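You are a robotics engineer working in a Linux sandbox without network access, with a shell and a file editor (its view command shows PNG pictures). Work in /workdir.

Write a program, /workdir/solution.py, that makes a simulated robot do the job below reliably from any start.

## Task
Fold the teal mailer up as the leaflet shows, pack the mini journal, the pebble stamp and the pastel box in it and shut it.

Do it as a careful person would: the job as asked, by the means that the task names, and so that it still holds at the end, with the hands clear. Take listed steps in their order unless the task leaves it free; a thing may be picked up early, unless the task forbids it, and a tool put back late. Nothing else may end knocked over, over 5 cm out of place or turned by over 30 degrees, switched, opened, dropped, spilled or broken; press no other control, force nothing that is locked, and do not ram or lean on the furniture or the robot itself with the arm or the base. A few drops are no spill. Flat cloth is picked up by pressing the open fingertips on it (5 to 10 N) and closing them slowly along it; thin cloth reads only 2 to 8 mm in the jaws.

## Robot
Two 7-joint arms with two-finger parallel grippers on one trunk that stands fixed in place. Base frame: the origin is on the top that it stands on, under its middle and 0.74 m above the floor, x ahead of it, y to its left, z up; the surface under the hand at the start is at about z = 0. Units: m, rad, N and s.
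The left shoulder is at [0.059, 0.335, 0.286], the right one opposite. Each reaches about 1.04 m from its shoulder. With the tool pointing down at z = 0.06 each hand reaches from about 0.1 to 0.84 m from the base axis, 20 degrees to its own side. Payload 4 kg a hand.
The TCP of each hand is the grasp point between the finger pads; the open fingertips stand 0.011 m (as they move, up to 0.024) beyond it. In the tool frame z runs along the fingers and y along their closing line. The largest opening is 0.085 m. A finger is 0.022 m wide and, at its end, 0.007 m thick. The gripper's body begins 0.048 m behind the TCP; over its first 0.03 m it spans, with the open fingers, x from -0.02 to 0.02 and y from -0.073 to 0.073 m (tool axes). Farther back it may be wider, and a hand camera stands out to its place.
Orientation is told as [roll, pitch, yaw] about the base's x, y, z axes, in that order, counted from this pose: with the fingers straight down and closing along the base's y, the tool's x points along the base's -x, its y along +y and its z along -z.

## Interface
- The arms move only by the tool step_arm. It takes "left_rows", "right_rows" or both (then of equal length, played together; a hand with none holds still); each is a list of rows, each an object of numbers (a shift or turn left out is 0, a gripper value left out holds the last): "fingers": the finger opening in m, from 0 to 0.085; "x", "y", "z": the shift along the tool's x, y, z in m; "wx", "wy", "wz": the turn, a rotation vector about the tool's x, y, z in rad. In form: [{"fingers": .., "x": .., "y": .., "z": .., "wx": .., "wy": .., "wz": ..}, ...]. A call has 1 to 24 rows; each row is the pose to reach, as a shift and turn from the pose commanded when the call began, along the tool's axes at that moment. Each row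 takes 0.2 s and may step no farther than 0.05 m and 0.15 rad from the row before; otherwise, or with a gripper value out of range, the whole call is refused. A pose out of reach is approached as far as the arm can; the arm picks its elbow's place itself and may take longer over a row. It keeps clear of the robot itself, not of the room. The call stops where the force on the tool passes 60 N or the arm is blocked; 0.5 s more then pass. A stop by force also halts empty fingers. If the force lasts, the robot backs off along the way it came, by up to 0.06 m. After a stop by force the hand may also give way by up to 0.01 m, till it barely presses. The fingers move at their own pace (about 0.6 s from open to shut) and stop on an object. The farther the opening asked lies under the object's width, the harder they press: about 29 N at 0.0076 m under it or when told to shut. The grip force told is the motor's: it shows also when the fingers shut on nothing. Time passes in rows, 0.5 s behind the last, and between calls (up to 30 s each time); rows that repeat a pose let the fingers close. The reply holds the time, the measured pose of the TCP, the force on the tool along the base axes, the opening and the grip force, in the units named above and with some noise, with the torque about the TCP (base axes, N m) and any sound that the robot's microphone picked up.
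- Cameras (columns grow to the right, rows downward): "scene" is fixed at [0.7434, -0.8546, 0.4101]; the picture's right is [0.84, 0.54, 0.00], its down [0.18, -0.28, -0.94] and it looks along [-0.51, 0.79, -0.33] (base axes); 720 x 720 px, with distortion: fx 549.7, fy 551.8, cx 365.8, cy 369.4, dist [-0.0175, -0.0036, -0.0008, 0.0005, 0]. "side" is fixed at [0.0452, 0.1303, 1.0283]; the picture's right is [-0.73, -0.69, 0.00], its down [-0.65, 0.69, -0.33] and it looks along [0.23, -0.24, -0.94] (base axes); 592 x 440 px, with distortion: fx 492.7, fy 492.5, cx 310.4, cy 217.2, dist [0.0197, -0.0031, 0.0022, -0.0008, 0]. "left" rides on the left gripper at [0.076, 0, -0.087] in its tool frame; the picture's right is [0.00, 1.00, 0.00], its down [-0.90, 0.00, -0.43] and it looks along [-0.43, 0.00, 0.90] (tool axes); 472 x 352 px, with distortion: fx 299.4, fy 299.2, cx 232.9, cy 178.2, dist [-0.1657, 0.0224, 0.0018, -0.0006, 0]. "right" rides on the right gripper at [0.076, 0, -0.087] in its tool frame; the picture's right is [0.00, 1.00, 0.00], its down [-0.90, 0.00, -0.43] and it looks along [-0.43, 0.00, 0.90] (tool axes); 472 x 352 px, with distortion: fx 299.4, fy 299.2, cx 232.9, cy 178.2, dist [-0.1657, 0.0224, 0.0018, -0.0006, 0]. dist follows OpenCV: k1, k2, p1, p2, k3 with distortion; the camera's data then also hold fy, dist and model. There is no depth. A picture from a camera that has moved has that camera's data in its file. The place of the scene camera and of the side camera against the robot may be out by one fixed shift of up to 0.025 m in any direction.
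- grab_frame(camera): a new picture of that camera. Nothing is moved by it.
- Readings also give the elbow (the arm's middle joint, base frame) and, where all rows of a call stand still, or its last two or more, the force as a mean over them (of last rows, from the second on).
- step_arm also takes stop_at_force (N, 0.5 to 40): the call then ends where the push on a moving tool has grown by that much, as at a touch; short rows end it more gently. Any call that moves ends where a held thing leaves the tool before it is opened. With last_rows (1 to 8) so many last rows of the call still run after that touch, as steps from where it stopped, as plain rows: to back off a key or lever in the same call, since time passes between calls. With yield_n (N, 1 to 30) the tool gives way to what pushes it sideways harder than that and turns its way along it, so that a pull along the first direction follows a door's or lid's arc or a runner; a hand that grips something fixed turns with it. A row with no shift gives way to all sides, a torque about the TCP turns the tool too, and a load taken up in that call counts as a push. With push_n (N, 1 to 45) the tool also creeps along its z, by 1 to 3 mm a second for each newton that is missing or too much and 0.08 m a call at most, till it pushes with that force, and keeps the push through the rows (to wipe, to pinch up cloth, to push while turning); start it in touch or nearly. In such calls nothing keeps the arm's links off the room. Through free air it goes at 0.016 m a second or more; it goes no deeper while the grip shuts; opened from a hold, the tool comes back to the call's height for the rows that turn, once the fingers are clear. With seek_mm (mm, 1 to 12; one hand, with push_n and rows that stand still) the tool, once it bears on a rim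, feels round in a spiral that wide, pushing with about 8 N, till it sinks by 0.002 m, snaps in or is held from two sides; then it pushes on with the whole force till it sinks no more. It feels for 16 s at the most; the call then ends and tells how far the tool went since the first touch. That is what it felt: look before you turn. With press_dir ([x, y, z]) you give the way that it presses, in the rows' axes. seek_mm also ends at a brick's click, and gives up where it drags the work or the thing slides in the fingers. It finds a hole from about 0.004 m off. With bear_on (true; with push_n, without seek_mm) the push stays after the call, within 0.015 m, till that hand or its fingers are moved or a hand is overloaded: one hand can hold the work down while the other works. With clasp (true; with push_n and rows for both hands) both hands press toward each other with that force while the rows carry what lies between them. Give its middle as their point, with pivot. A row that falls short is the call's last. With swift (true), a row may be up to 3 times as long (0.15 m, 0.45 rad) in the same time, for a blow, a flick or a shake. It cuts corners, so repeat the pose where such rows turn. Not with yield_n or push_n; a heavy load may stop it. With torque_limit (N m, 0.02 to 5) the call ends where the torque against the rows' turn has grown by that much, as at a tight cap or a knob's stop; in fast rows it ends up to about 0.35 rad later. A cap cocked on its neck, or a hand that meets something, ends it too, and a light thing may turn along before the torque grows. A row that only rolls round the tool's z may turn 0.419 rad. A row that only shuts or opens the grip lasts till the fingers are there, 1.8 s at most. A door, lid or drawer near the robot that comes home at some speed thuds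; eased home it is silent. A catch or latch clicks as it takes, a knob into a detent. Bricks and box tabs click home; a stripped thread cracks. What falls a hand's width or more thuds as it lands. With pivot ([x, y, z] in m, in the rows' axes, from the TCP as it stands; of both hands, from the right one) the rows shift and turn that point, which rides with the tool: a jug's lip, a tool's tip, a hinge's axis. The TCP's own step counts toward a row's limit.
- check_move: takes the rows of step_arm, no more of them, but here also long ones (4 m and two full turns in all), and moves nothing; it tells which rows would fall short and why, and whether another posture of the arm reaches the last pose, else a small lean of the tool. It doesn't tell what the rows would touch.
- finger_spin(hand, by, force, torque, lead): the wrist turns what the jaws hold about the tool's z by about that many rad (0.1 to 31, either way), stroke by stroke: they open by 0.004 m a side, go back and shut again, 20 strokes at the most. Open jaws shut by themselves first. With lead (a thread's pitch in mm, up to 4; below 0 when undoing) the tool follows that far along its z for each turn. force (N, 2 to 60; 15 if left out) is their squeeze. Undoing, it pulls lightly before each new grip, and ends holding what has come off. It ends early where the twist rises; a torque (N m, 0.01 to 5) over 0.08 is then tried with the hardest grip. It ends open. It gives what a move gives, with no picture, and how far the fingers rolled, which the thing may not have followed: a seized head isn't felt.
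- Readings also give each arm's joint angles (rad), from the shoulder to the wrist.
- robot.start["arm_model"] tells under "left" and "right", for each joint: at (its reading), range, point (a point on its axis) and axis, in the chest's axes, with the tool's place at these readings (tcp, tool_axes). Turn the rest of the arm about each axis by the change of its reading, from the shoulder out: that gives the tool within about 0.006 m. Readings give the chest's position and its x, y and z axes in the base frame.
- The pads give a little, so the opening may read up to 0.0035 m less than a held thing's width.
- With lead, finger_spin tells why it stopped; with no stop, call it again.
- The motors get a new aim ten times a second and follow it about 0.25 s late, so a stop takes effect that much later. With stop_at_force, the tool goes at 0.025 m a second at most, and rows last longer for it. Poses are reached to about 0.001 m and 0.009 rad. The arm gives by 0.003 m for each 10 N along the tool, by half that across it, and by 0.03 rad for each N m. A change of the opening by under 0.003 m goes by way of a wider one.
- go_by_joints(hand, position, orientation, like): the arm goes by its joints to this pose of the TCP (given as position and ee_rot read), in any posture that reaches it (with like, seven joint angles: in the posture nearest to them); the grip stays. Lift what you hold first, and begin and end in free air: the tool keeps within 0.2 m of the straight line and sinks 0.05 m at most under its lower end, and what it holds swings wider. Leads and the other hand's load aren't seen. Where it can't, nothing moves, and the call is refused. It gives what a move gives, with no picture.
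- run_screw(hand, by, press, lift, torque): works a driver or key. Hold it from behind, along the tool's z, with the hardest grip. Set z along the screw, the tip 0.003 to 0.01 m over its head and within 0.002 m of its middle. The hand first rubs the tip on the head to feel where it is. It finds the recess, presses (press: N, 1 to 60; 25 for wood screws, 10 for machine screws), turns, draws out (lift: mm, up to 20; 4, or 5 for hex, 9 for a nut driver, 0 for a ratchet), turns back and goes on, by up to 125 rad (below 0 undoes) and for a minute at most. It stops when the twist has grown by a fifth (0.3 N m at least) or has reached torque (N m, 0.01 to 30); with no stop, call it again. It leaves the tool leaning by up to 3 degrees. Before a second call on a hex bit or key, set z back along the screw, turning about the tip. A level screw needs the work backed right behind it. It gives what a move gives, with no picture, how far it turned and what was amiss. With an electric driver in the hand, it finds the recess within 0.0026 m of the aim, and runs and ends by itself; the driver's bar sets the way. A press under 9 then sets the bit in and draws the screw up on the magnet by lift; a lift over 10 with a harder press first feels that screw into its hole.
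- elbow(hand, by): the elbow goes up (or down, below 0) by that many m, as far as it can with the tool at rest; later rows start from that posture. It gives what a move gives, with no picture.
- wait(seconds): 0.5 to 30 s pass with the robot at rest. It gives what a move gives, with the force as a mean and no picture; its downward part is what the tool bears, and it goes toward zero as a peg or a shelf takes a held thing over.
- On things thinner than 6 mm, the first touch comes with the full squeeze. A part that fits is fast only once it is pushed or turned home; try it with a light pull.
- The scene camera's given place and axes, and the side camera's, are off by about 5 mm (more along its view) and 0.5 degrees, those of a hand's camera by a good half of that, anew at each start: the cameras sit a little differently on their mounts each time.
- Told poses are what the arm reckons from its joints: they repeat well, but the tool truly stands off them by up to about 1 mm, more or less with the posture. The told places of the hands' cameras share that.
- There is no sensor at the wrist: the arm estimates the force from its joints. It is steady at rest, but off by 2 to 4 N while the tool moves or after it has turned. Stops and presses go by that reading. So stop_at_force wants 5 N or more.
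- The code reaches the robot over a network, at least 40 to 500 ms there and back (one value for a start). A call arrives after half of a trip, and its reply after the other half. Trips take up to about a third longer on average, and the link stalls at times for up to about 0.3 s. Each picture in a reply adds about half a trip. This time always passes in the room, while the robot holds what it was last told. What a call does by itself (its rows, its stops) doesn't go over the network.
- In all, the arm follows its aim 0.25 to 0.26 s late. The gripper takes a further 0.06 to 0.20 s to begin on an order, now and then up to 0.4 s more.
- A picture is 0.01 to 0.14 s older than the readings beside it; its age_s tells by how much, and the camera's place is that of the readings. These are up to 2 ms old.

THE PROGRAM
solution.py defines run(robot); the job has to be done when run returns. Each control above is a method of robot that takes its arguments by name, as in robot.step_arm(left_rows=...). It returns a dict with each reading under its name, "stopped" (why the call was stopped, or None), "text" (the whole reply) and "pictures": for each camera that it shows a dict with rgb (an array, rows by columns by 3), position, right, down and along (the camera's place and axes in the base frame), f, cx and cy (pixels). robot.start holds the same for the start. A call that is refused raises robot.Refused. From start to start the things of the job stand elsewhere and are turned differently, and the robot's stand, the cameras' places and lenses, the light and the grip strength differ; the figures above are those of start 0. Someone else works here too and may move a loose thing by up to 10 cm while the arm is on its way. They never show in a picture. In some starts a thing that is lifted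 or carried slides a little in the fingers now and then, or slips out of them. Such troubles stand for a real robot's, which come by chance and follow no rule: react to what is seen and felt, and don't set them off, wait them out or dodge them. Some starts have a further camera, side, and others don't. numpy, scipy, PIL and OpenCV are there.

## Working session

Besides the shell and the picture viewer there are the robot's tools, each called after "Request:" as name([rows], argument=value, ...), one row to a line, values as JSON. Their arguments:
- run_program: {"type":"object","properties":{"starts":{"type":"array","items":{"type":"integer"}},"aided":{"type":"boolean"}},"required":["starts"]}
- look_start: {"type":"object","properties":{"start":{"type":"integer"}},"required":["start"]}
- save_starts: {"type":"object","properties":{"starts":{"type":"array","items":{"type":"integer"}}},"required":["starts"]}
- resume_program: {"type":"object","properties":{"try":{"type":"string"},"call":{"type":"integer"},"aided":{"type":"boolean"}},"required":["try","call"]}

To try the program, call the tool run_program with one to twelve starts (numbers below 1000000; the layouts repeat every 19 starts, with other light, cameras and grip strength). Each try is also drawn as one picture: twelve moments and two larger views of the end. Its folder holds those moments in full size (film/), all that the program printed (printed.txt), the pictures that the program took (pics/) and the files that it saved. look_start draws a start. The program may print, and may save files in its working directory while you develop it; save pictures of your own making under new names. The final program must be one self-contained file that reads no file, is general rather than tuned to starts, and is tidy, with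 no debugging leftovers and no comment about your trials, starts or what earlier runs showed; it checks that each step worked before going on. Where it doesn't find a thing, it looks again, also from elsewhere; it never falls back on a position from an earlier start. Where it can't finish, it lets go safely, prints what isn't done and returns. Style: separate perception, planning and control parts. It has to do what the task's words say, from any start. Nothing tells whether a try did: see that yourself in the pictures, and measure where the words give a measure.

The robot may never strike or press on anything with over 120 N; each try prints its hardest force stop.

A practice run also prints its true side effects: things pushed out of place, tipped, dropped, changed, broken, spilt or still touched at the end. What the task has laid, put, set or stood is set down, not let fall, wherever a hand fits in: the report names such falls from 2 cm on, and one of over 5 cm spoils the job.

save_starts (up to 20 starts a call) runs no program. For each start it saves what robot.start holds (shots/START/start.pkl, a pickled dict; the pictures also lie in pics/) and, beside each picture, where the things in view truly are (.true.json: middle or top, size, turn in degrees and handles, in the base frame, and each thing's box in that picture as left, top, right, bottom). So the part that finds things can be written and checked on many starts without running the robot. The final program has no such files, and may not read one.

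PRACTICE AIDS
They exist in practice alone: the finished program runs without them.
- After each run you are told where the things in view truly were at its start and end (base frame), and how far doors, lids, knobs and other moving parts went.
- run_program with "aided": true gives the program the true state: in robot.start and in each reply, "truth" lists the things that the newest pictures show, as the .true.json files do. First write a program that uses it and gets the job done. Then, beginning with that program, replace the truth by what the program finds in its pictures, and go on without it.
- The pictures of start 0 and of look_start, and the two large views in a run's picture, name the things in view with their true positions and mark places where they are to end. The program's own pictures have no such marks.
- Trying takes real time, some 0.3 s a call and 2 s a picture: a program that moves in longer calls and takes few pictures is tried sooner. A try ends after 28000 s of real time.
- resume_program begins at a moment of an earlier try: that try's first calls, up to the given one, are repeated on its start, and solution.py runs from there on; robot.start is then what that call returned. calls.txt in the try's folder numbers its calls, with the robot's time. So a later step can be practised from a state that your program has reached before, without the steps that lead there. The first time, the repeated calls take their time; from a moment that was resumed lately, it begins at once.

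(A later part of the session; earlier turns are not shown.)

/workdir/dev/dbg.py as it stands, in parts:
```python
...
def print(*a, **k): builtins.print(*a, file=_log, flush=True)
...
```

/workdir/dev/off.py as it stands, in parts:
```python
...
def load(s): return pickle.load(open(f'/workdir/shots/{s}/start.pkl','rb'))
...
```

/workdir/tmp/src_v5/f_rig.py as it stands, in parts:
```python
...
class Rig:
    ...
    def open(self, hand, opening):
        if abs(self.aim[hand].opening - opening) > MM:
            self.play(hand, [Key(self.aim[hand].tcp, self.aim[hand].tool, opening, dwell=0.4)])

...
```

```bash
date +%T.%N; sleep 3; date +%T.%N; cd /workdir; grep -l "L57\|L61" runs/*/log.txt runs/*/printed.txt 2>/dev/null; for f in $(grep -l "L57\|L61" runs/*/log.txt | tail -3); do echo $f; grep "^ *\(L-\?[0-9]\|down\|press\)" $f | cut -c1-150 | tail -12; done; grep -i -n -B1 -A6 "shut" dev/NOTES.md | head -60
```

```text
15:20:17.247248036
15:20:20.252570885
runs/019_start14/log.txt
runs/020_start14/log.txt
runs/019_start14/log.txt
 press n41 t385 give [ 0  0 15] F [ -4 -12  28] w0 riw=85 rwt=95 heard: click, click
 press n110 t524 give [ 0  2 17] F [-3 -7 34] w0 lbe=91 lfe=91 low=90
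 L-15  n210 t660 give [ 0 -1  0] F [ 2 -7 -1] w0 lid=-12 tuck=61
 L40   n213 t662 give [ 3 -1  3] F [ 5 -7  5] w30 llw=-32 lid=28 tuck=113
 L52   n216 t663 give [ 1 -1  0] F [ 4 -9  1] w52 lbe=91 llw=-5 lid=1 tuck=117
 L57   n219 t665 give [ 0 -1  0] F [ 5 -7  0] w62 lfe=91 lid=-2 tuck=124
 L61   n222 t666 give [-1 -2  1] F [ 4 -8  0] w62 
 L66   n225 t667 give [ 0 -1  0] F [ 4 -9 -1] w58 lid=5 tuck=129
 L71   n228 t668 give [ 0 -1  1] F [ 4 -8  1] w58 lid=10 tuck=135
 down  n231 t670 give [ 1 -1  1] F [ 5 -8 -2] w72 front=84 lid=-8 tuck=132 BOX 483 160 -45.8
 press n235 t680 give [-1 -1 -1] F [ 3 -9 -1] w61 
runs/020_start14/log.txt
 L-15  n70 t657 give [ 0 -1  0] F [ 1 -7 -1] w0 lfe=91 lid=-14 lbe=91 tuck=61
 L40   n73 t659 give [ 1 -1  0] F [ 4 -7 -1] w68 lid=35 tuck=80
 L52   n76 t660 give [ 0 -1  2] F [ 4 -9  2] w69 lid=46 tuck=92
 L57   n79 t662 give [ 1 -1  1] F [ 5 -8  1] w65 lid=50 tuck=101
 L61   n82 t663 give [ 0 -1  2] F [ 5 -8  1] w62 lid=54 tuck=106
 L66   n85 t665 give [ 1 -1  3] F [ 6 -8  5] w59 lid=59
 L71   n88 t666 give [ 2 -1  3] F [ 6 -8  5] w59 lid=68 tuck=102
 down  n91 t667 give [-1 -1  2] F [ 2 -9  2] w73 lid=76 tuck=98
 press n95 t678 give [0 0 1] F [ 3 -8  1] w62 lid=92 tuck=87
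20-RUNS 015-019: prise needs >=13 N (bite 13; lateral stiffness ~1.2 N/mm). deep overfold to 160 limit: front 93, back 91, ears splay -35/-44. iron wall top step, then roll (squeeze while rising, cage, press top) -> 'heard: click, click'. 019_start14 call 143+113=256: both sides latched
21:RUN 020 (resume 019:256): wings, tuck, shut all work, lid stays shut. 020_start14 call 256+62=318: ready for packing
```

```bash
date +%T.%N; cd /workdir; for d in runs/02[3-9]* runs/03[0-25]_* runs/037* runs/038*; do echo $d $(wc -l < $d/calls.txt) $(stat -c %y $d/calls.txt | cut -c12-19) $(grep '^##' $d/log.txt | tail -1); done | awk '!s[substr($1,1,9)]++'; stat -c '%n %y' runs/034_start849/calls.txt runs/036_start1158/calls.txt | cut -c1-60
```

```text
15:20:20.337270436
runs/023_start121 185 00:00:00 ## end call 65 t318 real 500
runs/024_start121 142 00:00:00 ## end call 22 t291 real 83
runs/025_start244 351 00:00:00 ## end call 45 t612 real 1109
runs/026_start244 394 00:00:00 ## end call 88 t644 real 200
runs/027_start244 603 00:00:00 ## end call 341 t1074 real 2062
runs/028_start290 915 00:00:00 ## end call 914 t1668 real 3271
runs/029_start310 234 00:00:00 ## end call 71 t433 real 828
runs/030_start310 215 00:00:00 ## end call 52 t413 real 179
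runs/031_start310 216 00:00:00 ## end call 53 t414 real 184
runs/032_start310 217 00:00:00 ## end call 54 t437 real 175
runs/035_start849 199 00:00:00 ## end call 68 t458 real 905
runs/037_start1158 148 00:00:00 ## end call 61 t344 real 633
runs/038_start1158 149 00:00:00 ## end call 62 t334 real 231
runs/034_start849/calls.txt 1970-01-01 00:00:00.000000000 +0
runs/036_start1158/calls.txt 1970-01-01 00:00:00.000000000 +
```

```bash
cd /workdir; sed -n 15,92p src/b_models.py; cat src/e_planner.py
```

```text
SIDES = {1: "right", -1: "left"}


@dataclass
class Panel:
    """A piece of the flat blank; its crease runs through `crease`, across `outward`."""
    parent: str
    crease: np.ndarray
    outward: np.ndarray
    outline: list


def blank_panels():
    def rectangle(x0, x1, y0, y1):
        return [(x0, y0), (x1, y0), (x1, y1), (x0, y1)]

    rim = HALF_DEPTH + WALL
    fold = rim + LID
    top = SIDE_CREASE + WALL
    inner = top + WALL_TOP
    ear = [(4, 0), (4, 49), (8, 53), (46.2, 53), (60.5, 27.5), (62, 0)]
    wing = [(2, 0), (7, 15), (15, 27), (25, 36), (50, 53), (83, 53), (102, 0)]
    tuck = [(0, 81), (34, 81), (45, 78), (53, 70), (TUCK, 59)]
    tuck += [(u, -v) for u, v in reversed(tuck)]
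    panels = {
        "floor": Panel(None, None, None, rectangle(-HALF_DEPTH, HALF_DEPTH, -SIDE_CREASE, SIDE_CREASE)),
        "front wall": Panel("floor", X * HALF_DEPTH, X, rectangle(HALF_DEPTH, rim, -EAR_CREASE, EAR_CREASE)),
        "back wall": Panel("floor", -X * HALF_DEPTH, -X, rectangle(-HALF_DEPTH, -rim, -EAR_CREASE, EAR_CREASE)),
        "lid": Panel("back wall", -X * rim, -X, rectangle(-rim, -fold, -WING_CREASE, WING_CREASE)),
        "tuck flap": Panel("lid", -X * fold, -X, [(-fold - u, v) for u, v in tuck]),
    }
    for s, side in SIDES.items():
        for e, end in ((1, "front"), (-1, "back")):
            outline = [(e * (HALF_DEPTH + u), s * (EAR_CREASE + v)) for u, v in ear]
            panels[f"{side} {end} ear"] = Panel(f"{end} wall", s * Y * EAR_CREASE, s * Y, outline)
        edge = s * (inner + INNER_WALL)
        panels[f"{side} outer wall"] = Panel(
            "floor", s * Y * SIDE_CREASE, s * Y, rectangle(-57.7, 57.7, s * SIDE_CREASE, s * top))
        panels[f"{side} wall top"] = Panel(
            f"{side} outer wall", s * Y * top, s * Y, rectangle(-53.5, 53.5, s * top, s * inner))
        panels[f"{side} inner wall"] = Panel(
            f"{side} wall top", s * Y * inner, s * Y,
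            [(-53.5, s * inner), (53.5, s * inner), (50.5, edge), (-50.5, edge)])
        panels[f"{side} lid wing"] = Panel(
            "lid", s * Y * WING_CREASE, s * Y, [(-rim - u, s * (WING_CREASE + v)) for u, v in wing])
    return panels


PANELS = blank_panels()
CREASES = [name for name in PANELS if name != "floor"]


def panel_frames(folds):
    """For each panel, the rotation and shift (m) from the flat blank to the folded mailer."""
    frames = {"floor": (np.eye(3), np.zeros(3))}
    for name in CREASES:
        panel = PANELS[name]
        axes, shift = frames[panel.parent]
        pivot = (panel.crease + Z * CARD / 2) * MM
        bend = cv2.Rodrigues(np.cross(panel.outward, Z) * np.radians(folds.get(name, 0.0)))[0]
        frames[name] = (axes @ bend, shift + axes @ (pivot - bend @ pivot))
    return frames


def panel_corners(name):
    """Corners (m) of a panel's middle layer in the flat blank, anticlockwise from above."""
    corners = np.array([(x, y, CARD / 2) for x, y in PANELS[name].outline]) * MM
    return corners if np.cross(corners[1] - corners[0], corners[2] - corners[1])[2] > 0 else corners[::-1]


def card_points(folds):
    """Points (m, mailer frame) spread over all panels."""
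    cloud = []
    for name, (axes, shift) in panel_frames(folds).items():
        rim, _ = along_outline(panel_corners(name), 0.02)
        cloud.append(np.vstack([rim, (rim[::2] + rim.mean(0)) / 2]) @ axes.T + shift)
    return np.vstack(cloud)

# ======================================================================
# Planning: which hand, which posture, and where the mailer should lie
# ======================================================================

SWIVELS = np.radians([0.0, -35.0, 35.0])
AMPLE = 0.03
ENOUGH = 0.015
WORKABLE = 0.008
HAND_ROOM = 0.11
UNFIT = -1000.0
JOINT_WEIGHTS = np.array([1, 1, 1, 1, 0.6, 0.6, 0.3])
PLACE_WEIGHTS = np.array([6, 6, 1.5])


def distance_to_rod(points, start, end, radius):
    start, span = np.float32(start), np.float32(np.subtract(end, start))
    offset = points - start
    return norm(offset - np.clip(offset @ span / (span @ span), 0, 1)[..., None] * span) - radius


def telling_poses(strokes, count=6):
    """The first and the last pose of each stroke and the few that lie farthest apart."""
    marks = np.array([np.r_[k.tcp, k.tcp - 0.3 * k.tool[:, 2]] for k in strokes[0]])
    chosen = [0, len(marks) - 1]
    while len(chosen) < min(count, len(marks)):
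        chosen.append(norm(marks[:, None] - marks[chosen]).min(1).argmax())
    keys = [[stroke[i] for i in sorted(chosen)] for stroke in strokes]
    return np.array([[k.tcp for k in row] for row in keys]), np.array([[k.tool for k in row] for row in keys])


def shortest_free_path(nodes, weights, room_at, wanted):
    """A chain of nodes from the first to the second that keeps the wanted room, save close to these two; or None."""
    room = np.minimum(room_at(nodes), wanted)
    useful = np.union1d([0, 1], np.flatnonzero(room >= wanted))
    nodes, room = nodes[useful], room[useful]
    lengths = cdist(nodes * weights, nodes * weights)

    @functools.cache
    def free(a, b):
        shares = np.linspace(0, 1, 10 + int(25 * lengths[a, b]))
        growth = 2 * wanted * lengths[a, b] * shares
        needed = np.minimum(wanted, np.minimum(room[a] + growth, room[b] + growth[::-1]))
        return np.all(room_at(nodes[a] + np.outer(shares, nodes[b] - nodes[a])) >= needed - 0.004)

    linked = lengths <= np.sort(lengths)[:, :15][:, -1:]
    linked[:2, :120] = True
    graph = sparse.csr_matrix((lengths + 0.4) * (linked | linked.T))
    for _ in range(400):
        previous, path = dijkstra(graph, indices=1, return_predecessors=True)[1], [0]
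        if previous[0] < 0:
            break
        while path[-1] != 1 and free(path[-1], previous[path[-1]]):
            path.append(previous[path[-1]])
        if path[-1] == 1:
            return nodes[straightened(path, free)[1:]]
        graph[path[-1], previous[path[-1]]] = graph[previous[path[-1]], path[-1]] = np.inf
    return None


def straightened(path, free):
    """A path without the nodes that it can do without."""
    kept = path[:1]
    while kept[-1] != path[-1]:
        kept.append(next(node for node in reversed(path) if free(kept[-1], node)))
    return kept


def roomiest_path(nodes, weights, room_at):
    """A free path with ample room if there is one, else with just enough; or None."""
    for wanted in (AMPLE, ENOUGH, ENOUGH / 2):
        path = shortest_free_path(nodes, weights, room_at, wanted)
        if path is not None:
            return path
    return None


def in_batches(function, places, size):
    """A function of many places, worked out for a few at a time to spare memory."""
    return np.concatenate([[], *(function(places[first:first + size]) for first in range(0, len(places), size))])


def places_between(start, goal, count):
    """The start, the goal and places scattered about the line between them."""
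    chance = np.random.default_rng()
    between = start + chance.random((count, 1)) * (goal - start) + chance.normal(0, [0.08, 0.08, 0.4], (count, 3))
    return np.vstack([start, goal, between])


def in_small_steps(places):
    legs = [np.linspace(a, b, 2 + int(10 * norm((b - a) * PLACE_WEIGHTS)))[1:] for a, b in zip(places, places[1:])]
    return np.vstack([places[0], *legs])


@dataclass
class Move:
    """A stroke given to a hand, with the joint angles to begin it from."""
    hand: str
    keys: list
    joints: np.ndarray


class Planner:
    """Rates strokes by their margin: the least room (m) to any limit or obstacle."""

    def __init__(self, arms, room):
        self.arms, self.room = arms, room

    def clearance(self, hand, balls):
        gaps = self.room.clearance(balls)
        gaps[..., 2:] = np.minimum(gaps[..., 2:], balls[..., 2:, 2] + AMPLE)
        for rod in STAND:
            gaps = np.minimum(gaps, distance_to_rod(balls, *rod))
        for owner, arm in self.arms.items():
            last = -4 if owner == hand else None
            base = distance_to_rod(balls[..., :last, :], arm.shoulder * [1, 1, 0], arm.shoulder, BASE_RADIUS)
            gaps[..., :last] = np.minimum(gaps[..., :last], base)
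        return (gaps - ARM_RADII).min(-1)

    def options(self, hand, strokes, places, exact):
        """The best few (stroke, swivel) at each place: margins, stroke numbers, first joint angles, balls.

        A stroke that ends pressing down needs the table under it.
        With `exact` there is one place, and the strokes are rehearsed there.
        """
        tcp, tool = telling_poses(strokes)
        origin, axes = frame_of(places)
        tcp = origin[:, None, None, None] + np.einsum("pij,vkj->pvki", axes, tcp)[:, :, None]
        tool = (axes[:, None, None] @ tool)[:, :, None]
        joints, balls, room = self.arms[hand].postures(tcp, tool, SWIVELS[:, None])
        margin = np.minimum(room, self.clearance(hand, balls)).min(-1)
        margin -= np.abs(np.diff(joints, axis=3)).max((3, 4)) > 2.0
        if strokes[0][-1].push:
            margin = np.minimum(margin, self.room.support(tcp[..., -1, :]) + AMPLE)
        reluctance = 0.003 * np.abs(SWIVELS) + 0.002 * np.linspace(0, 1, len(strokes))[:, None]
        margin = (np.minimum(margin, AMPLE + 0.01 * margin) - reluctance).reshape(len(places), -1)
        best = np.argsort(-margin, axis=1, kind="stable")[:, :32 if exact else 12]
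        pick = (np.arange(len(places))[:, None], *np.divmod(best, len(SWIVELS)))
        margin, numbers, joints, balls = np.take_along_axis(margin, best, 1), pick[1], joints[pick][:, :, 0], balls[pick]
        if exact:
            rehearsals = [self.rehearse(Move(hand, [k.placed(places[0]) for k in strokes[number]], first))
                          for number, first in zip(numbers[0], joints[0])]
            margin = np.minimum(margin, [room for room, _ in rehearsals])
            balls = np.array([[along for _, along in rehearsals]])
        return margin, numbers, joints, balls

    def pairings(self, step, places, exact):
        """For each place, the best margin of a step and the moves of the holding and the working hand."""
        found = [(-1.0, None, None)] * len(places)
        levers = np.subtract.outer([keys[-1].tcp[1] for keys in step.holds or []],
                                   [keys[0].tcp[1] for keys in step.strokes])
        steadiness = AMPLE - 0.17 * np.abs(levers) * step.in_line
        for worker in step.workers:
            works, stroke, work_joints, work_balls = self.options(worker, step.strokes, places, exact)
            if not step.holds:
                for p, w in enumerate(works.argmax(1)):
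                    if works[p, w] > found[p][0]:
                        found[p] = (works[p, w], None, Move(worker, step.strokes[stroke[p, w]], work_joints[p, w]))
                continue
            hopeful = np.flatnonzero(works.max(1) > -AMPLE)
            if not len(hopeful):
                continue
            holds, grip, hold_joints, hold_balls = self.options(other(worker), step.holds, places[hopeful], exact)
            for n, p in enumerate(hopeful):
                working = np.swapaxes(work_balls[p], 0, 1)
                gaps = np.min([gap_between_arms(hold_balls[n, :, -1], pose) for pose in working]
                              + [gap_between_arms(hold_balls[n, :, 0], pose) for pose in working[[0, -1]]], axis=0)
                gaps = np.minimum(gaps, steadiness[np.ix_(grip[n], stroke[p])])
                margins = np.minimum(np.minimum(holds[n][:, None], works[p]), gaps)
                h, w = np.unravel_index((margins + 0.05 * (holds[n][:, None] + works[p])).argmax(), margins.shape)
                if margins[h, w] > found[p][0]:
                    found[p] = (margins[h, w], Move(other(worker), step.holds[grip[n, h]], hold_joints[n, h]),
                                Move(worker, step.strokes[stroke[p, w]], work_joints[p, w]))
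        return found

    def card_clearance(self, places, card, may_slide_under):
        """Room round the card at each place. Flat card fits under the robot's feet."""
        points = to_world(places, card).astype(np.float32)
        feet = [(arm.shoulder * [1, 1, 0], arm.shoulder, BASE_RADIUS) for arm in self.arms.values()]
        to_robot = np.min([distance_to_rod(points, *rod) for rod in STAND + feet], axis=0)
        to_robot[..., may_slide_under & (card[:, 2] < 0.005)] = 1
        return np.minimum(to_robot, self.room.clearance(points)).min(-1)

    def standing(self, places, folds):
        """Margin of the mailer itself at each place; its floor has to be on the table."""
        card, borne = card_points(folds), self.room.support(to_world(places, panel_corners("floor"))).min(-1)
        return np.minimum(in_batches(lambda some: self.card_clearance(some, card, True), places, 200), borne + ENOUGH)

    def rate(self, step, folds, places, exact=False):
        """As `pairings`, minding also that the panels which the step moves are free."""
        stages = np.array([card_points(folds | {name: (1 - t) * folds.get(name, 0) + t * angle
                                                for name, angle in step.leaves.items()}) for t in (0, 0.5, 1)])
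        travel = norm(stages[2] - stages[0])
        swept = np.concatenate(stages[:, travel >= min(0.004, travel.max())])
        free = self.card_clearance(places, swept, False) + ENOUGH
        return [(min(margin, room), *moves) for (margin, *moves), room in zip(self.pairings(step, places, exact), free)]

    def rate_at(self, step, folds, place):
        """The margin and the moves of a step, rehearsed at one place."""
        return self.rate(step, folds, place[None], exact=True)[0]

    def merits(self, steps, folds, places, things):
        """How well places suit the steps: how many they serve for, with what margin, how far from edge and things.

        A place that doesn't serve for the first step gets that step's margin, added to UNFIT.
        Places behind the robot's feet lose merit, since raised walls would shut the mailer in there.
        """
        served, margin = np.zeros(len(places)), np.full(len(places), AMPLE)
        alive, state = np.arange(len(places)), dict(folds)
        for number, step in enumerate(steps):
            if not len(alive):
                break
            margins = np.array([found[0] for found in self.rate(step, state, places[alive])])
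            counted = (margins > ENOUGH) | (number == 0)
            margin[alive[counted]] = np.minimum(margin[alive], margins)[counted]
            credit = np.where(margins > ENOUGH, 1, np.interp(margins, (-AMPLE, ENOUGH), (0, 0.6)))
            served[alive] += credit * (2 if number < 3 else 1)
            alive = alive[margins > ENOUGH]
            state |= step.leaves
        elbow_room = cKDTree(things[:, :2]).query(to_world(places, card_points(state))[..., :2])[0].min(-1)
        ease = 60 * margin + 10 * np.minimum(elbow_room, HAND_ROOM) + 20 * np.minimum(self.room.to_edge(places), 0.13)
        return np.where(margin > WORKABLE, served + ease, UNFIT + 100 * margin) + 50 * np.minimum(places[:, 0] - 0.06, 0)

    def good_places(self, steps, folds, place, things):
        """Places where the first of the steps can be made, the best first."""
        chance = np.random.default_rng()
        centres, tried = place[None], []
        for count, width in ((700, 0.35), (140, 0.04), (50, 0.03), (30, 0.015)):
            places = chance.normal(chance.choice(centres, 40 * count), width * np.array([1, 1, 3.6]))
            places = places[self.room.support(places * [1, 1, 0]) > HALF_DEPTH * MM][:12 * count]
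            places = places[self.standing(places, folds) > ENOUGH][:count]
            if len(places):
                scores = in_batches(lambda some: self.merits(steps, folds, some, things), places, 70)
                scores -= 0.5 * norm((places - place) * PLACE_WEIGHTS)
                tried = sorted(tried + list(zip(scores, places)), key=lambda pair: -pair[0])
                centres = np.array([at for _, at in tried[:5 + count // 80]])
        return [at for score, at in tried if score > UNFIT / 2]

    def reach(self, hand, grip, places, rise=0.0):
        """Margins, joint angles and balls of an arm that holds a key's poses at each place, the other arm parked."""
        origin, axes = frame_of(places)
        tcp = origin + np.einsum("pij,...j->...pi", axes, grip.tcp) + np.multiply.outer(rise, Z)
        joints, balls, room = self.arms[hand].postures(tcp, axes @ grip.tool[..., None, :, :], np.zeros(1))
        parked = self.arms[other(hand)].shoulder
        to_parked = (distance_to_rod(balls, parked, parked + 0.3 * Z, BASE_RADIUS + ENOUGH) - ARM_RADII).min(-1)
        return np.min([room, self.clearance(hand, balls), to_parked], axis=0), joints, balls

    def track_to(self, folds, place, goal):
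        """Places along which a hand can slide the mailer to a goal; none if there is no way."""
        grips = Key(*telling_poses(handles(folds), 2))

        def room_at(places):
            to_hold = np.max([self.reach(hand, grips, places)[0].min(1) for hand in HANDS], axis=(0, 1))
            return np.minimum(self.standing(places, folds), to_hold - 0.003)

        nodes = places_between(place, goal, 4000)
        nodes = nodes[np.union1d([0, 1], np.flatnonzero(self.standing(nodes, folds) > ENOUGH / 2)[:800])]
        path = roomiest_path(nodes, PLACE_WEIGHTS, room_at)
        return [] if path is None else in_small_steps([place, *path])[1:]

    def track_for(self, steps, folds, place, things, suits):
        """The track to the best place for the steps that suits and can be slid to; none if there is no such place."""
        goals = self.good_places(steps, folds, place, things)
        while goals:
            workable = suits(goals[0]) and self.rate_at(steps[0], folds, goals[0])[0] > WORKABLE
            if workable and len(track := self.track_to(folds, place, goals[0])):
                return track
            goals = [goal for goal in goals if norm((goal - goals[0]) * PLACE_WEIGHTS) > (0.7 if workable else 0.2)]
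        return []

    def slide(self, folds, places):
        """The move that takes hold of the mailer to slide it farthest along the places, how far, and its balls."""
        ways = []
        for keys, hand in itertools.product(handles(folds), HANDS):
            margins, joints, _ = zip(*(self.reach(hand, k, places) for k in keys))
            at_ends, jumps = np.min(margins, axis=0), np.abs(np.diff(joints[-1], axis=0)).max(1) > 2.0
            margin = np.minimum(np.minimum.accumulate(margins[-1] - np.r_[0, jumps]), np.minimum(at_ends, at_ends[0]))
            for least in (0.005, -0.003):
                last = max(np.flatnonzero(margin > least), default=0)
                ease = min(margin[last], AMPLE) - 0.1 * keys[0].tool[2, 2]
                ways.append((least, last, ease, Move(hand, keys, joints[0][0])))
        for least, last, _, move in sorted(ways, key=lambda way: way[:3], reverse=True):
            margin, balls = self.rehearse(replace(move, keys=[move.keys[-1].placed(at) for at in places[:last + 1]]))
            if last and margin > least - 0.005:
                return move, last, balls
        raise Setback("no hand can slide the mailer")

    def grips(self, thing, place):
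        """Ways to pick up a thing, the best first: hand, tilt, the place as the grip counts it, joint angles."""
        found = []
        for hand, tilt, turn in itertools.product(HANDS, (0, 13, 26), (-np.pi / 2, np.pi / 2)):
            at = place + [0, 0, turn]
            margins, joints, _ = zip(*(self.reach(hand, k, at[None]) for k in pick_up(thing, tilt, 45)[:3:2]))
            if np.min(margins) > 0:
                found.append((min(np.min(margins), 0.01) - 0.0003 * tilt, (hand, tilt, at, joints[0][0])))
        return [grip for _, grip in sorted(found, key=lambda pair: -pair[0])]

    def carry(self, hand, thing, tilt, place, goal, card):
        """Keys that carry a thing level from a place to a goal over the mailer; None if there is no way."""
        grip, tray, lid = gripping(thing, tilt, 0), cKDTree(card[:, :2]), cKDTree(card[card[:, 2] > 0.075])

        def heights(places):
            return np.interp(tray.query(places[:, :2])[0], (0.09, 0.15), CARRY_HEIGHTS[::-1]) * MM

        def room_at(places):
            margins, _, balls = self.reach(hand, grip, places, heights(places) + 0.02)
            rim = to_world(places, along_outline(thing.corners(), 0.015)[0]) + (heights(places)[:, None, None] + 0.01) * Z
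            to_lid = np.minimum((lid.query(balls)[0] - ARM_RADII).min(-1), lid.query(rim)[0].min(-1))
            return np.min([margins, to_lid - 0.015, self.room.clearance(rim).min(-1)], axis=0)

        turn = wrap(goal[2] - place[2])
        for yaw in place[2] + np.array([turn, turn - np.sign(turn) * 2 * np.pi]):
            nodes = places_between(place, np.append(goal[:2], yaw), 600)
            path = shortest_free_path(nodes, PLACE_WEIGHTS, room_at, ENOUGH)
            if path is not None:
                places = in_small_steps([place, *path])
                return [gripping(thing, tilt, foot / MM, pace=20).placed(at) for at, foot in zip(places, heights(places))]
        return None

    def viewpoints(self, hand, point, distance, card):
        """Free postures in which a hand's camera looks at a point, and the slant (degrees) of each view."""
        choices = [(0, 0)] + list(itertools.product((18, 36, 54), range(0, 360, 45)))
        slants, tools = [], []
        for (slant, bearing), side in itertools.product(choices, map(heading, range(0, 360, 30))):
            slants.append(slant)
            tools.append(lean(heading(bearing), slant) @ lean(-side, HAND_CAMERA_PITCH + 5) @ upright(side))
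        slants, tools = np.array(slants), np.array(tools)
        backward = -rotation(-Y * np.radians(HAND_CAMERA_PITCH + 5))[:, 2]
        tcp = point + (distance / np.sqrt(np.cos(np.radians(slants))))[:, None] * (tools @ backward) - tools @ HAND_CAMERA
        joints, balls, room = self.arms[hand].postures(tcp, tools, np.zeros(1))
        gaps = np.minimum(self.clearance(hand, balls), (cKDTree(card).query(balls)[0] - ARM_RADII).min(-1))
        free = (room > 0.01) & (gaps > 0.05)
        return joints[free], slants[free]

    def rehearse(self, move):
        """The margin of a move and the arm's balls at its keys, with the elbow drifting as the robot lets it."""
        arm, postures, reached = self.arms[move.hand], [move.joints], True
        for k in move.keys:
            joints = arm.track(postures[-1], k.tcp, k.tool) if reached else None
            reached = joints is not None
            postures.append(joints if reached else postures[-1])
        postures = np.array(postures[1:])
        balls, slack = arm.balls(postures), np.minimum(arm.high - postures, postures - arm.low).min()
        return min(0.15 * (slack - 0.03), self.clearance(move.hand, balls).min()) if reached else -1.0, balls

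    def gap(self, postures):
        return gap_between_arms(*(self.arms[hand].balls(postures[hand])[None] for hand in HANDS))[0, 0]

    def route(self, hand, start, goal, other_joints, card):
        """Postures that lead a hand from `start` to `goal` in straight joint moves; None if there is no way."""
        arm = self.arms[hand]
        neighbour = self.arms[other(hand)].balls(other_joints)[None]
        tree = cKDTree(card)

        def room_at(postures):
            balls = arm.balls(postures)
            to_card = (tree.query(balls, distance_upper_bound=0.12)[0] - ARM_RADII).min(-1)
            above_table = balls[:, 0, 2] - 0.035
            return np.min([self.clearance(hand, balls), gap_between_arms(balls, neighbour)[:, 0] - 0.01,
                           0.6 * to_card, above_table], axis=0)

        def way_up(joints):
            """Postures straight above one, and the number of the first that is in the open."""
            chain, (tcp, tool) = [joints], arm.forward(joints)[:2]
            for rise in (0.05, 0.1, 0.17, 0.25):
                if (joints := arm.track(chain[-1], tcp + rise * Z, tool)) is not None:
                    chain.append(joints)
            room = room_at(np.array(chain))
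            return chain, np.argmax((room > ENOUGH) & (np.minimum.accumulate(room) > room[0] - 0.008))

        if norm(goal - start) < 0.05:
            return []
        (leaving, out), (arriving, down) = way_up(start), way_up(goal)
        nodes = np.array([leaving[out], arriving[down]] + leaving[out + 1:] + arriving[down + 1:])
        chance = np.random.default_rng()
        ends = nodes[chance.integers(len(nodes), size=(2, 400))]
        spread = ends[0] + chance.random((400, 1)) * (ends[1] - ends[0]) + chance.normal(0, 0.3, (400, 7))
        spread[::2, 1] -= chance.random(200)
        nodes = np.vstack([nodes, np.clip(spread, arm.low + 0.1, arm.high - 0.1)])
        path = roomiest_path(nodes, JOINT_WEIGHTS, room_at)
        return None if path is None else leaving[1:out + 1] + list(path) + arriving[:down][::-1]
```

```bash
cd /workdir; f=$(ls shots/*/*scene*.true.json shots/*/pics/*scene*.true.json 2>/dev/null | head -1); python3 - <<E
import json
d=json.load(open("$f")); t=d['things'] if isinstance(d,dict) else d
for x in t:
    if x['name'] in ('teal mailer front wall','teal mailer tuck flap'): print(x)
E
grep -n -A6 "^CONTENTS" src/*.py | cut -c1-160; n=$(grep -n "## square the back" runs/046_start1334/log.txt | head -1 | cut -d: -f1); sed -n "$n,$((n+62))p" runs/046_start1334/log.txt | cut -c1-150
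```

```text
{'name': 'teal mailer front wall', 'centre': [0.389, -0.242, 0.002], 'moves': 'turns', 'axis': [-0.39, -0.92, 0.0], 'pivot': [0.36, -0.23, 0.002], 'now': 0.0, 'shut_open': [90.0, 0.0], 'box': [321, 437, 451, 492]}
src/c_3things.py:34:CONTENTS = (
src/c_3things.py-35-    Thing("mini journal", 55, 78, 18, (130, 175, 220),
src/c_3things.py-36-          ((0, 0, 38, 78, (125, 120, 122)), (0, 0, 24, 78, (248, 205, 178)), (0, 0, 10, 78, (250, 172, 194)))),
src/c_3things.py-37-    Thing("pastel box", 40, 66, 18, (250, 235, 95),
src/c_3things.py-38-          ((-11.5, -15, 9, 28, (245, 140, 150)), (-1, -15, 10, 28, (125, 195, 185)), (13, -15, 4, 28, (220, 100, 45)),
src/c_3things.py-39-           (0, 14, 28, 12, (205, 185, 70)))),
src/c_3things.py-40-    Thing("pebble stamp", 36, 56, 19, (235, 220, 185),
## square the back wall  call 461 t905 real 1989
   margin 30 right
   fit 0.02 [-0.4  1.   0.2] d0.6 | 
   fit 0.02 [-0.4  0.8  0.1] d0.6 | back=90 rfe=88 BOX 301 -399 -34.5
   VERDICT True 89 true 90.2
## prise the left inner wall  call 478 t932 real 2048
   margin -1000 None
   SLIDE from [ 0.301 -0.398 -0.6  ]
   fit 0.02 [-0.4  0.4  0.3] d0.7 | 
   fit 0.03 [0.8 0.2 0.2] d0.5 | lid=-38 back=79 BOX 439 -192 43.5
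   SLID to [ 0.44  -0.191  0.762] t989
   margin 23 right
   fit 0.03 [ 1.2  0.4 -0.1] d0.5 | 
   H32/27
   fit 0.03 [1.3 0.  0. ] d0.6 |  BOX 441 -194 43.4
   .in give [  1 -11   4] w0
   .lift give [ 1 -6  7] w0
   fit 0.03 [ 0.8  0.9 -0.3] d0.6 | liw=54
   VERDICT True 58 true 54.1
## raise the left outer wall  call 526 t1034 real 2327
   margin 30 right
   fit 0.03 [ 0.8  0.6 -0.1] d0.5 rbe:78/88 | 
   H38/25
   fit 0.03 [ 1.4  0.5 -0. ] d0.6 | 
   fit 0.03 [0.8 0.5 0.2] d0.5 rbe:78/88 | low=48 liw=30
   VERDICT True 49 true 48.1
## iron the left wall top  call 550 t1077 real 2429
   margin 30 right
   fit 0.03 [ 0.4 -0.1 -0.1] d0.6 rbe:78/88 | 
   H38/24
   fit 0.04 [ 0.9 -0.5  0.1] d0.7 | 
   P32/14 -11
   fit 0.03 [ 0.8  0.1 -0.2] d0.6 | back=81 low=50 lwt=45 liw=34
   VERDICT True 40 true 44.9
## roll the left inner wall  call 576 t1114 real 2520
   margin 30 right
   fit 0.03 [ 0.8  0.1 -0.2] d0.5 | 
   H39/24
   fit 0.03 [ 0.7  0.4 -0.2] d0.7 | 
   .shut give [-1 -1 -2] w9
   P27/11 -10
   fit 0.03 [ 1.   0.2 -0.1] d0.6 lwt:90/44 liw:90/63 | back=86 low=51 lfe=89 liw=63 BOX 442 -197 43.7
   L
   L
   fit 0.04 [ 1.2  1.  -0. ] d0.4 low:22/51 lwt:100/44 liw:90/63 | 
   fit 0.03 [ 0.9  0.2 -0.2] d0.4 lwt:56/44 liw:42/63 | 
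   VERDICT False 50 true 51.4
Attempt 1 failed: couldn't roll the left inner wall
## roll the left inner wall  call 618 t1187 real 2679
   margin 30 right
   fit 0.03 [ 0.7 -0.1 -0.2] d0.6 liw:44/63 | 
   H39/26
   fit 0.03 [ 0.8  0.1 -0.1] d0.7 lwt:55/44 liw:45/63 | 
   .shut give [-1 -1 -3] w9
   P28/13 -8
   fit 0.03 [1.1 0.2 0. ] d0.6 lwt:90/45 liw:90/65 | back=87 low=50 liw=65 BOX 443 -199 43.7
   L
   L
   fit 0.03 [ 1.   0.2 -0.4] d0.4 | 
   fit 0.03 [ 0.8  0.2 -0.5] d0.4 lwt:58/45 liw:42/65 | 
   VERDICT False 49 true 49.9
Attempt 2 failed: couldn't roll the left inner wall
## roll the left inner wall  call 664 t1278 real 2855
```

```bash
cd /workdir; python3 - <<'E'
import glob,re
for f in sorted(glob.glob('runs/0[34][346]_*/log.txt')):
    L=open(f).read().split('## '); st={}; out=[]
    for sec in L:
        pre=dict(st)
        for k,v in re.findall(r'(\w+)=(-?\d+)',sec): st[k]=int(v)
        m=re.match(r'(iron|roll) the (\w)',sec)
        if m:
            s=m[2]
            if m[1]=='iron': out.append('%s: b%s f%s o%s i%s %s>t%s(%s) o%s i%s'%(s,pre.get('back'),pre.get('front'),pre.get(s+'ow'),pre.get(s+'iw'),' '.join(re.findall(r'P\d+/-?\d+ -\d+',sec)),st.get(s+'wt'),(re.findall(r'VERDICT \w+ (-?\d+)',sec) or ['?'])[0],st.get(s+'ow'),st.get(s+'iw')))
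            else: out.append('ok' if 'click' in sec else 'FAIL')
    if out: print(f[5:-8].replace('start',''),' '.join(out))
E
```

```text
033_553 l: b92 f90 o48 i28 P32/13 -9>t57(57) o48 i32 ok r: b92 f90 o49 i29 P32/18 -5>t58(56) o52 i32 ok
033_593 l: b92 f88 o48 i25 P31/10 -14>t41(40) o51 i29 ok r: b87 f88 o48 i27 P35/13 -9>t58(60) o52 i31 ok
033_614 l: b82 f89 o48 i28 P31/10 -12>t58(55) o52 i33 ok r: b86 f89 oNone i28 P35/17 -5>t59(46) o52 i31 ok
033_675 l: b92 f89 o48 i27 P33/14 -8>t58(56) o52 i32 ok r: b92 f89 o48 i29 P33/17 -5>t59(52) o52 i31 ok
033_696 l: b92 f88 o49 i24 P32/17 -8>t50(45) o51 i30 ok r: b92 f88 oNone i27 P34/11 -12>t57(60) oNone i32 ok
033_759 l: b82 f88 o48 i30 P32/14 -8>t57(52) o50 i33 ok r: b86 f90 oNone i29 P33/12 -10>t58(57) oNone i32 ok
034_782 l: b90 f89 o48 i28 P35/21 -1>t59(53) o52 i32 ok r: b90 f89 o48 i26 P34/11 -11>t58(54) o52 i29 ok
034_805 l: b81 f91 o48 i25 P30/9 -14>t54(42) o52 i28 ok r: b85 f91 oNone i29 P34/23 -0>t58(55) oNone i31 ok
034_826 l: b90 f90 o48 i28 P32/10 -12>t58(55) o52 i33 ok r: b90 f90 o48 i24 P33/16 -6>t59(55) o52 i30 ok
034_871 l: b82 f89 o49 i25 P31/16 -4>t58(54) o52 i32 ok r: b86 f89 oNone i27 P35/12 -9>t59(54) oNone i30 ok
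034_899 l: b81 f90 o48 i29 P33/12 -11>t56(50) o52 i32 ok r: b86 f90 oNone i28 P33/19 -4>t58(54) oNone i31 ok
034_912 l: b90 f90 o49 i26 P38/16 -6>t59(53) o52 i29 ok r: b87 f90 oNone i27 P34/20 -0>t59(57) oNone i33 ok
034_936 l: b84 f89 o49 i27 P33/16 -7>t58(61) o52 i31 ok r: b86 f89 o49 i29 P33/16 -7>t58(56) o50 i33 ok
034_958 l: b90 f88 o48 i28 P33/13 -10>t59(57) o52 i32 ok r: b90 f88 o48 i25 P33/21 -0>t59(56) o52 i31 ok
034_980 l: b89 f88 o48 i27 P31/20 -0>t59(53) o52 i31 ok r: b89 f88 o48 i25 P32/9 -13>t59(50) o48 i30 ok
036_1028 l: b90 f90 o48 i27 P33/14 -8>t58(53) o51 i32 ok r: b90 f90 o49 i29 P33/19 -3>t59(55) o52 i32 ok
036_1097 l: b90 f87 o48 i26 P33/17 -5>t59(54) o52 i30 ok r: b90 f87 oNone i27 P32/18 -2>t58(55) oNone i34 ok
036_1117 l: b91 f85 o49 i28 P33/19 -4>t57(51) o52 i31 ok r: b91 f90 o49 i26 P34/19 -2>t60(59) o52 i31 ok
036_1138 l: b91 f87 o48 i27 P35/16 -6>t59(55) o52 i29 ok r: b91 f87 oNone i28 P27/21 -0>t60(54) o52 i32 ok
036_1158 l: b90 f90 o49 i24 P32/11 -11>t58(51) o52 i28 ok r: b90 f90 oNone i25 P33/19 -3>t59(58) oNone i30 ok
036_1171 l: b90 f89 o49 i30 P34/22 -0>t59(53) o52 i32 ok r: b90 f89 o49 i25 P33/14 -8>t59(53) o52 i30 ok
036_1191 l: b90 f88 o48 i28 P34/10 -12>t58(55) o52 i33 ok r: b90 f88 oNone i27 P27/20 -0>t59(57) oNone i32 ok
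036_1203 l: b81 f90 o49 i26 P28/9 -13>t56(56) o52 i30 ok r: b86 f90 oNone i28 P33/17 -5>t58(50) oNone i31 ok
036_1219 l: b89 f89 o48 i28 P34/12 -10>t59(56) o52 i32 ok r: b89 f89 o49 i27 P33/18 -4>t59(59) o52 i31 ok
046_1334 l: b79 f90 o48 i30 P32/14 -11>t45(40) o50 i34 FAIL FAIL FAIL FAIL FAIL
046_1359 l: b89 f90 o48 i27 P35/16 -7>t59(55) o52 i31 ok r: b89 f90 o49 i28 P33/13 -9>t58(46) o52 i31 ok
046_1380 l: b90 f89 o48 i26 P34/21 -1>t57(52) o52 i29 ok r: b90 f89 oNone i24 P33/12 -10>t59(59) oNone i27 ok
046_1405 l: b82 f90 o48 i27 P31/13 -9>t55(59) o51 i34 ok r: b85 f90 o48 i30 P35/18 -4>t58(57) o52 i32 ok
046_1406 l: b90 f89 o48 i27 P33/14 -6>t60(58) o52 i30 ok r: b90 f91 o48 i29 P33/19 -3>t58(73) o52 i32 ok
046_1430 l: b86 f91 o48 i23 P32/17 -5>t58(55) o52 i30 ok r: b86 f91 oNone i28 P32/13 -9>t58(55) o52 i32 ok
046_1451 l: b92 f90 o48 i26 P32/15 -7>t59(44) o52 i32 ok r: b92 f90 o48 i25 P33/19 -3>t59(56) o52 i30 ok
046_1471 l: b90 f88 o48 i28 P36/13 -8>t59(56) o52 i32 ok r: b88 f88 oNone i25 P33/19 -3>t59(59) oNone i32 ok
046_1491 l: b90 f90 o48 i29 P32/12 -10>t59(57) o52 i32 ok r: b90 f90 oNone i28 P33/17 -4>t59(55) o52 i31 ok
046_1512 l: b88 f89 o48 i29 P34/22 -0>t59(53) o52 i32 ok r: b88 f89 oNone i28 P35/13 -9>t59(59) oNone i31 ok
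046_1536 l: b90 f89 o48 i28 P32/14 -8>t58(52) o50 i33 ok r: b90 f89 o48 i26 P36/19 -3>t59(53) o52 i32 ok
```

```bash
cd /workdir; for s in 1312 1334; do n=$(grep -n "## prise the front" runs/046_start$s/log.txt | head -1 | cut -d: -f1); sed -n "$n,$((n+36))p" runs/046_start$s/log.txt | grep -v "^   L$" | cut -c1-210; echo; done; for f in runs/046*/log.txt; do echo $f $(awk '/## prise the front/{c++} /## prise the tuck/{if(c)exit} c&&/H[0-9]|\.in|lever/' $f | head -4 | cut -c1-40| tr -s ' ' | tr '\n' ' '); done; for f in runs/0[34][346]_*/log.txt; do awk '/^##/{h=$0} /SLIDE/{sub(/ +call.*/,"",h); print h}' $f; done | sort | uniq -c
```

```text
## prise the front wall  call 88 t240 real 517
   margin 25 right
   lever31
   fit 0.02 [-0.3 -1.  -0.3] d0.5 |  BOX 144 -129 -6.7
   H35/17
   fit 0.02 [-0.7 -1.  -0.3] d0.6 | 
   .in give [0 0 0] w0 stopped in row 7 (left hand): the force on the tool passed its limit at 60 N (the readings are from after the stop); the commanded pose is now the measured one
   H36/18
Attempt 1 failed: stopped in row 7 (left hand): the force on the tool passed its limit at 60 N (the readings are from after the stop); the commanded pose is now the measured one
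## prise the front wall  call 118 t312 real 660
   fit 0.02 [-0.3 -0.6  0.1] d0.5 |  BOX 139 -132 -5.4
   fit 0.02 [ 0.1 -0.7  0.1] d0.3 | 
   fit 0.02 [ 0.1 -0.7  0.1] d0.3 | 
   VERDICT False 0 true 0.0
   margin 25 right
   lever31
   fit 0.02 [-0.7 -1.  -0. ] d0.5 | 
   H37/17
   fit 0.02 [-0.9 -1.5 -0.2] d0.6 | 
   .in give [0 0 0] w0 stopped in row 7 (left hand): the force on the tool passed its limit at 60 N (the readings are from after the stop); the commanded pose is now the measured one
   H37/18
Attempt 2 failed: stopped in row 7 (left hand): the force on the tool passed its limit at 60 N (the readings are from after the stop); the commanded pose is now the measured one
## prise the front wall  call 161 t398 real 847
   fit 0.02 [-0.1 -0.4 -0.2] d0.5 |  BOX 134 -134 -3.7
   fit 0.02 [ 0.2 -0.5 -0.2] d0.3 | 
   fit 0.02 [ 0.2 -0.5 -0.2] d0.3 | 
   VERDICT False 0 true 0.1
   margin 25 right
   lever31
   fit 0.02 [-0.5 -0.8 -0.2] d0.5 | 
   H36/18
   fit 0.02 [-1.  -1.2 -0.3] d0.6 | 
   .in give [9 0 2] w0

## prise the front wall  call 113 t269 real 544
   margin -55 left
   lever90
   SLIDE from [ 0.209 -0.257 -2.173]
   fit 0.02 [-0.8  0.4  0.1] d0.4 | 
   fit 0.02 [-1.1  0.7  0.2] d0.4 | tuck=51 BOX 242 -257 -105.2
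   SLID to [ 0.243 -0.256 -1.832] t311
   margin -10 right
   lever10
   SLIDE from [ 0.243 -0.256 -1.832]
   fit 0.02 [-0.6  1.4  0.2] d0.7 | 
   fit 0.02 [-1.   0.8  0. ] d0.6 | tuck=49 BOX 262 -202 -77.4
   SLID to [ 0.263 -0.2   -1.351] t355
   margin 28 right
   lever10
   fit 0.02 [-1.1 -0.4  0. ] d0.4 | 
   H36/19
   fit 0.02 [-1.3 -0.2  0.3] d0.5 |  BOX 264 -206 -77.7
   .in give [0 0 0] w0 stopped in row 7 (left hand): the force on the tool passed its limit at 60 N (the readings are from after the stop); the commanded pose is now the measured one
   H38/23
Attempt 1 failed: stopped in row 7 (left hand): the force on the tool passed its limit at 60 N (the readings are from after the stop); the commanded pose is now the measured one
## prise the front wall  call 169 t388 real 869
   fit 0.02 [-0.9 -0.1  0.1] d0.4 |  BOX 261 -196 -76.5
   fit 0.02 [-1.  0.  0.] d0.3 | 
   fit 0.02 [-1.  0.  0.] d0.3 | 
   VERDICT False 1 true 0.0
   margin 28 right
   lever10
   fit 0.02 [-1.3 -0.5  0. ] d0.4 | 
   H39/21
   . give [0 0 0] w0 stopped in row 3 (left hand): the force on the tool passed its limit at 60 N (the readings are from after the stop); the commanded pose is now the measured one
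Attempt 2 failed: stopped in row 3 (left hand): the force on the tool passed its limit at 60 N (the readings are from after the stop); the commanded pose is now the measured one
## prise the front wall  call 203 t460 real 1010
   fit 0.02 [-0.7 -0.   0.3] d0.4 | 

runs/046_start1312/log.txt lever31 H35/17 .in give [0 0 0] w0 stopped in row 7 H36/18
runs/046_start1334/log.txt lever90 lever10 lever10 H36/19
runs/046_start1359/log.txt lever16 lever11 H34/12 .in give [13 1 3] w0
runs/046_start1380/log.txt lever10 H37/12 .in give [14 1 2] w0 .in give [10 1 2] w0
runs/046_start1405/log.txt lever10 H37/19 .in give [12 -3 3] w0 .in give [ 7 -1 3] w0
runs/046_start1406/log.txt lever12 H37/20 .in give [14 -1 3] w0 .in give [ 9 -1 3] w0
runs/046_start1430/log.txt lever15 H35/18 .in give [10 1 3] w0 .in give [5 0 2] w0
runs/046_start1451/log.txt lever16 H29/26 .in give [10 2 3] w0 .in give [5 1 2] w0
runs/046_start1471/log.txt lever10 H36/12 .in give [14 0 3] w0 .in give [10 0 3] w0
runs/046_start1491/log.txt lever15 H37/17 .in give [ 9 -2 2] w0 .in give [5 0 2] w0
runs/046_start1512/log.txt lever10 H37/12 .in give [13 0 2] w0 .in give [9 0 2] w0
runs/046_start1536/log.txt lever15 H34/27 .in give [10 2 3] w0 .in give [5 1 3] w0
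      9 ## crease the back wall
      5 ## crease the front wall
     11 ## fold the left back ear
      5 ## fold the left front ear
      3 ## fold the left lid wing
     11 ## fold the right back ear
     14 ## fold the right front ear
      9 ## fold the right lid wing
      1 ## fold the tuck flap
      1 ## iron the right wall top
     14 ## prise the front wall
      9 ## prise the left inner wall
      2 ## prise the right inner wall
     17 ## prise the tuck flap
      8 ## raise the back wall
      1 ## roll the right inner wall
      1 ## shut the lid
```

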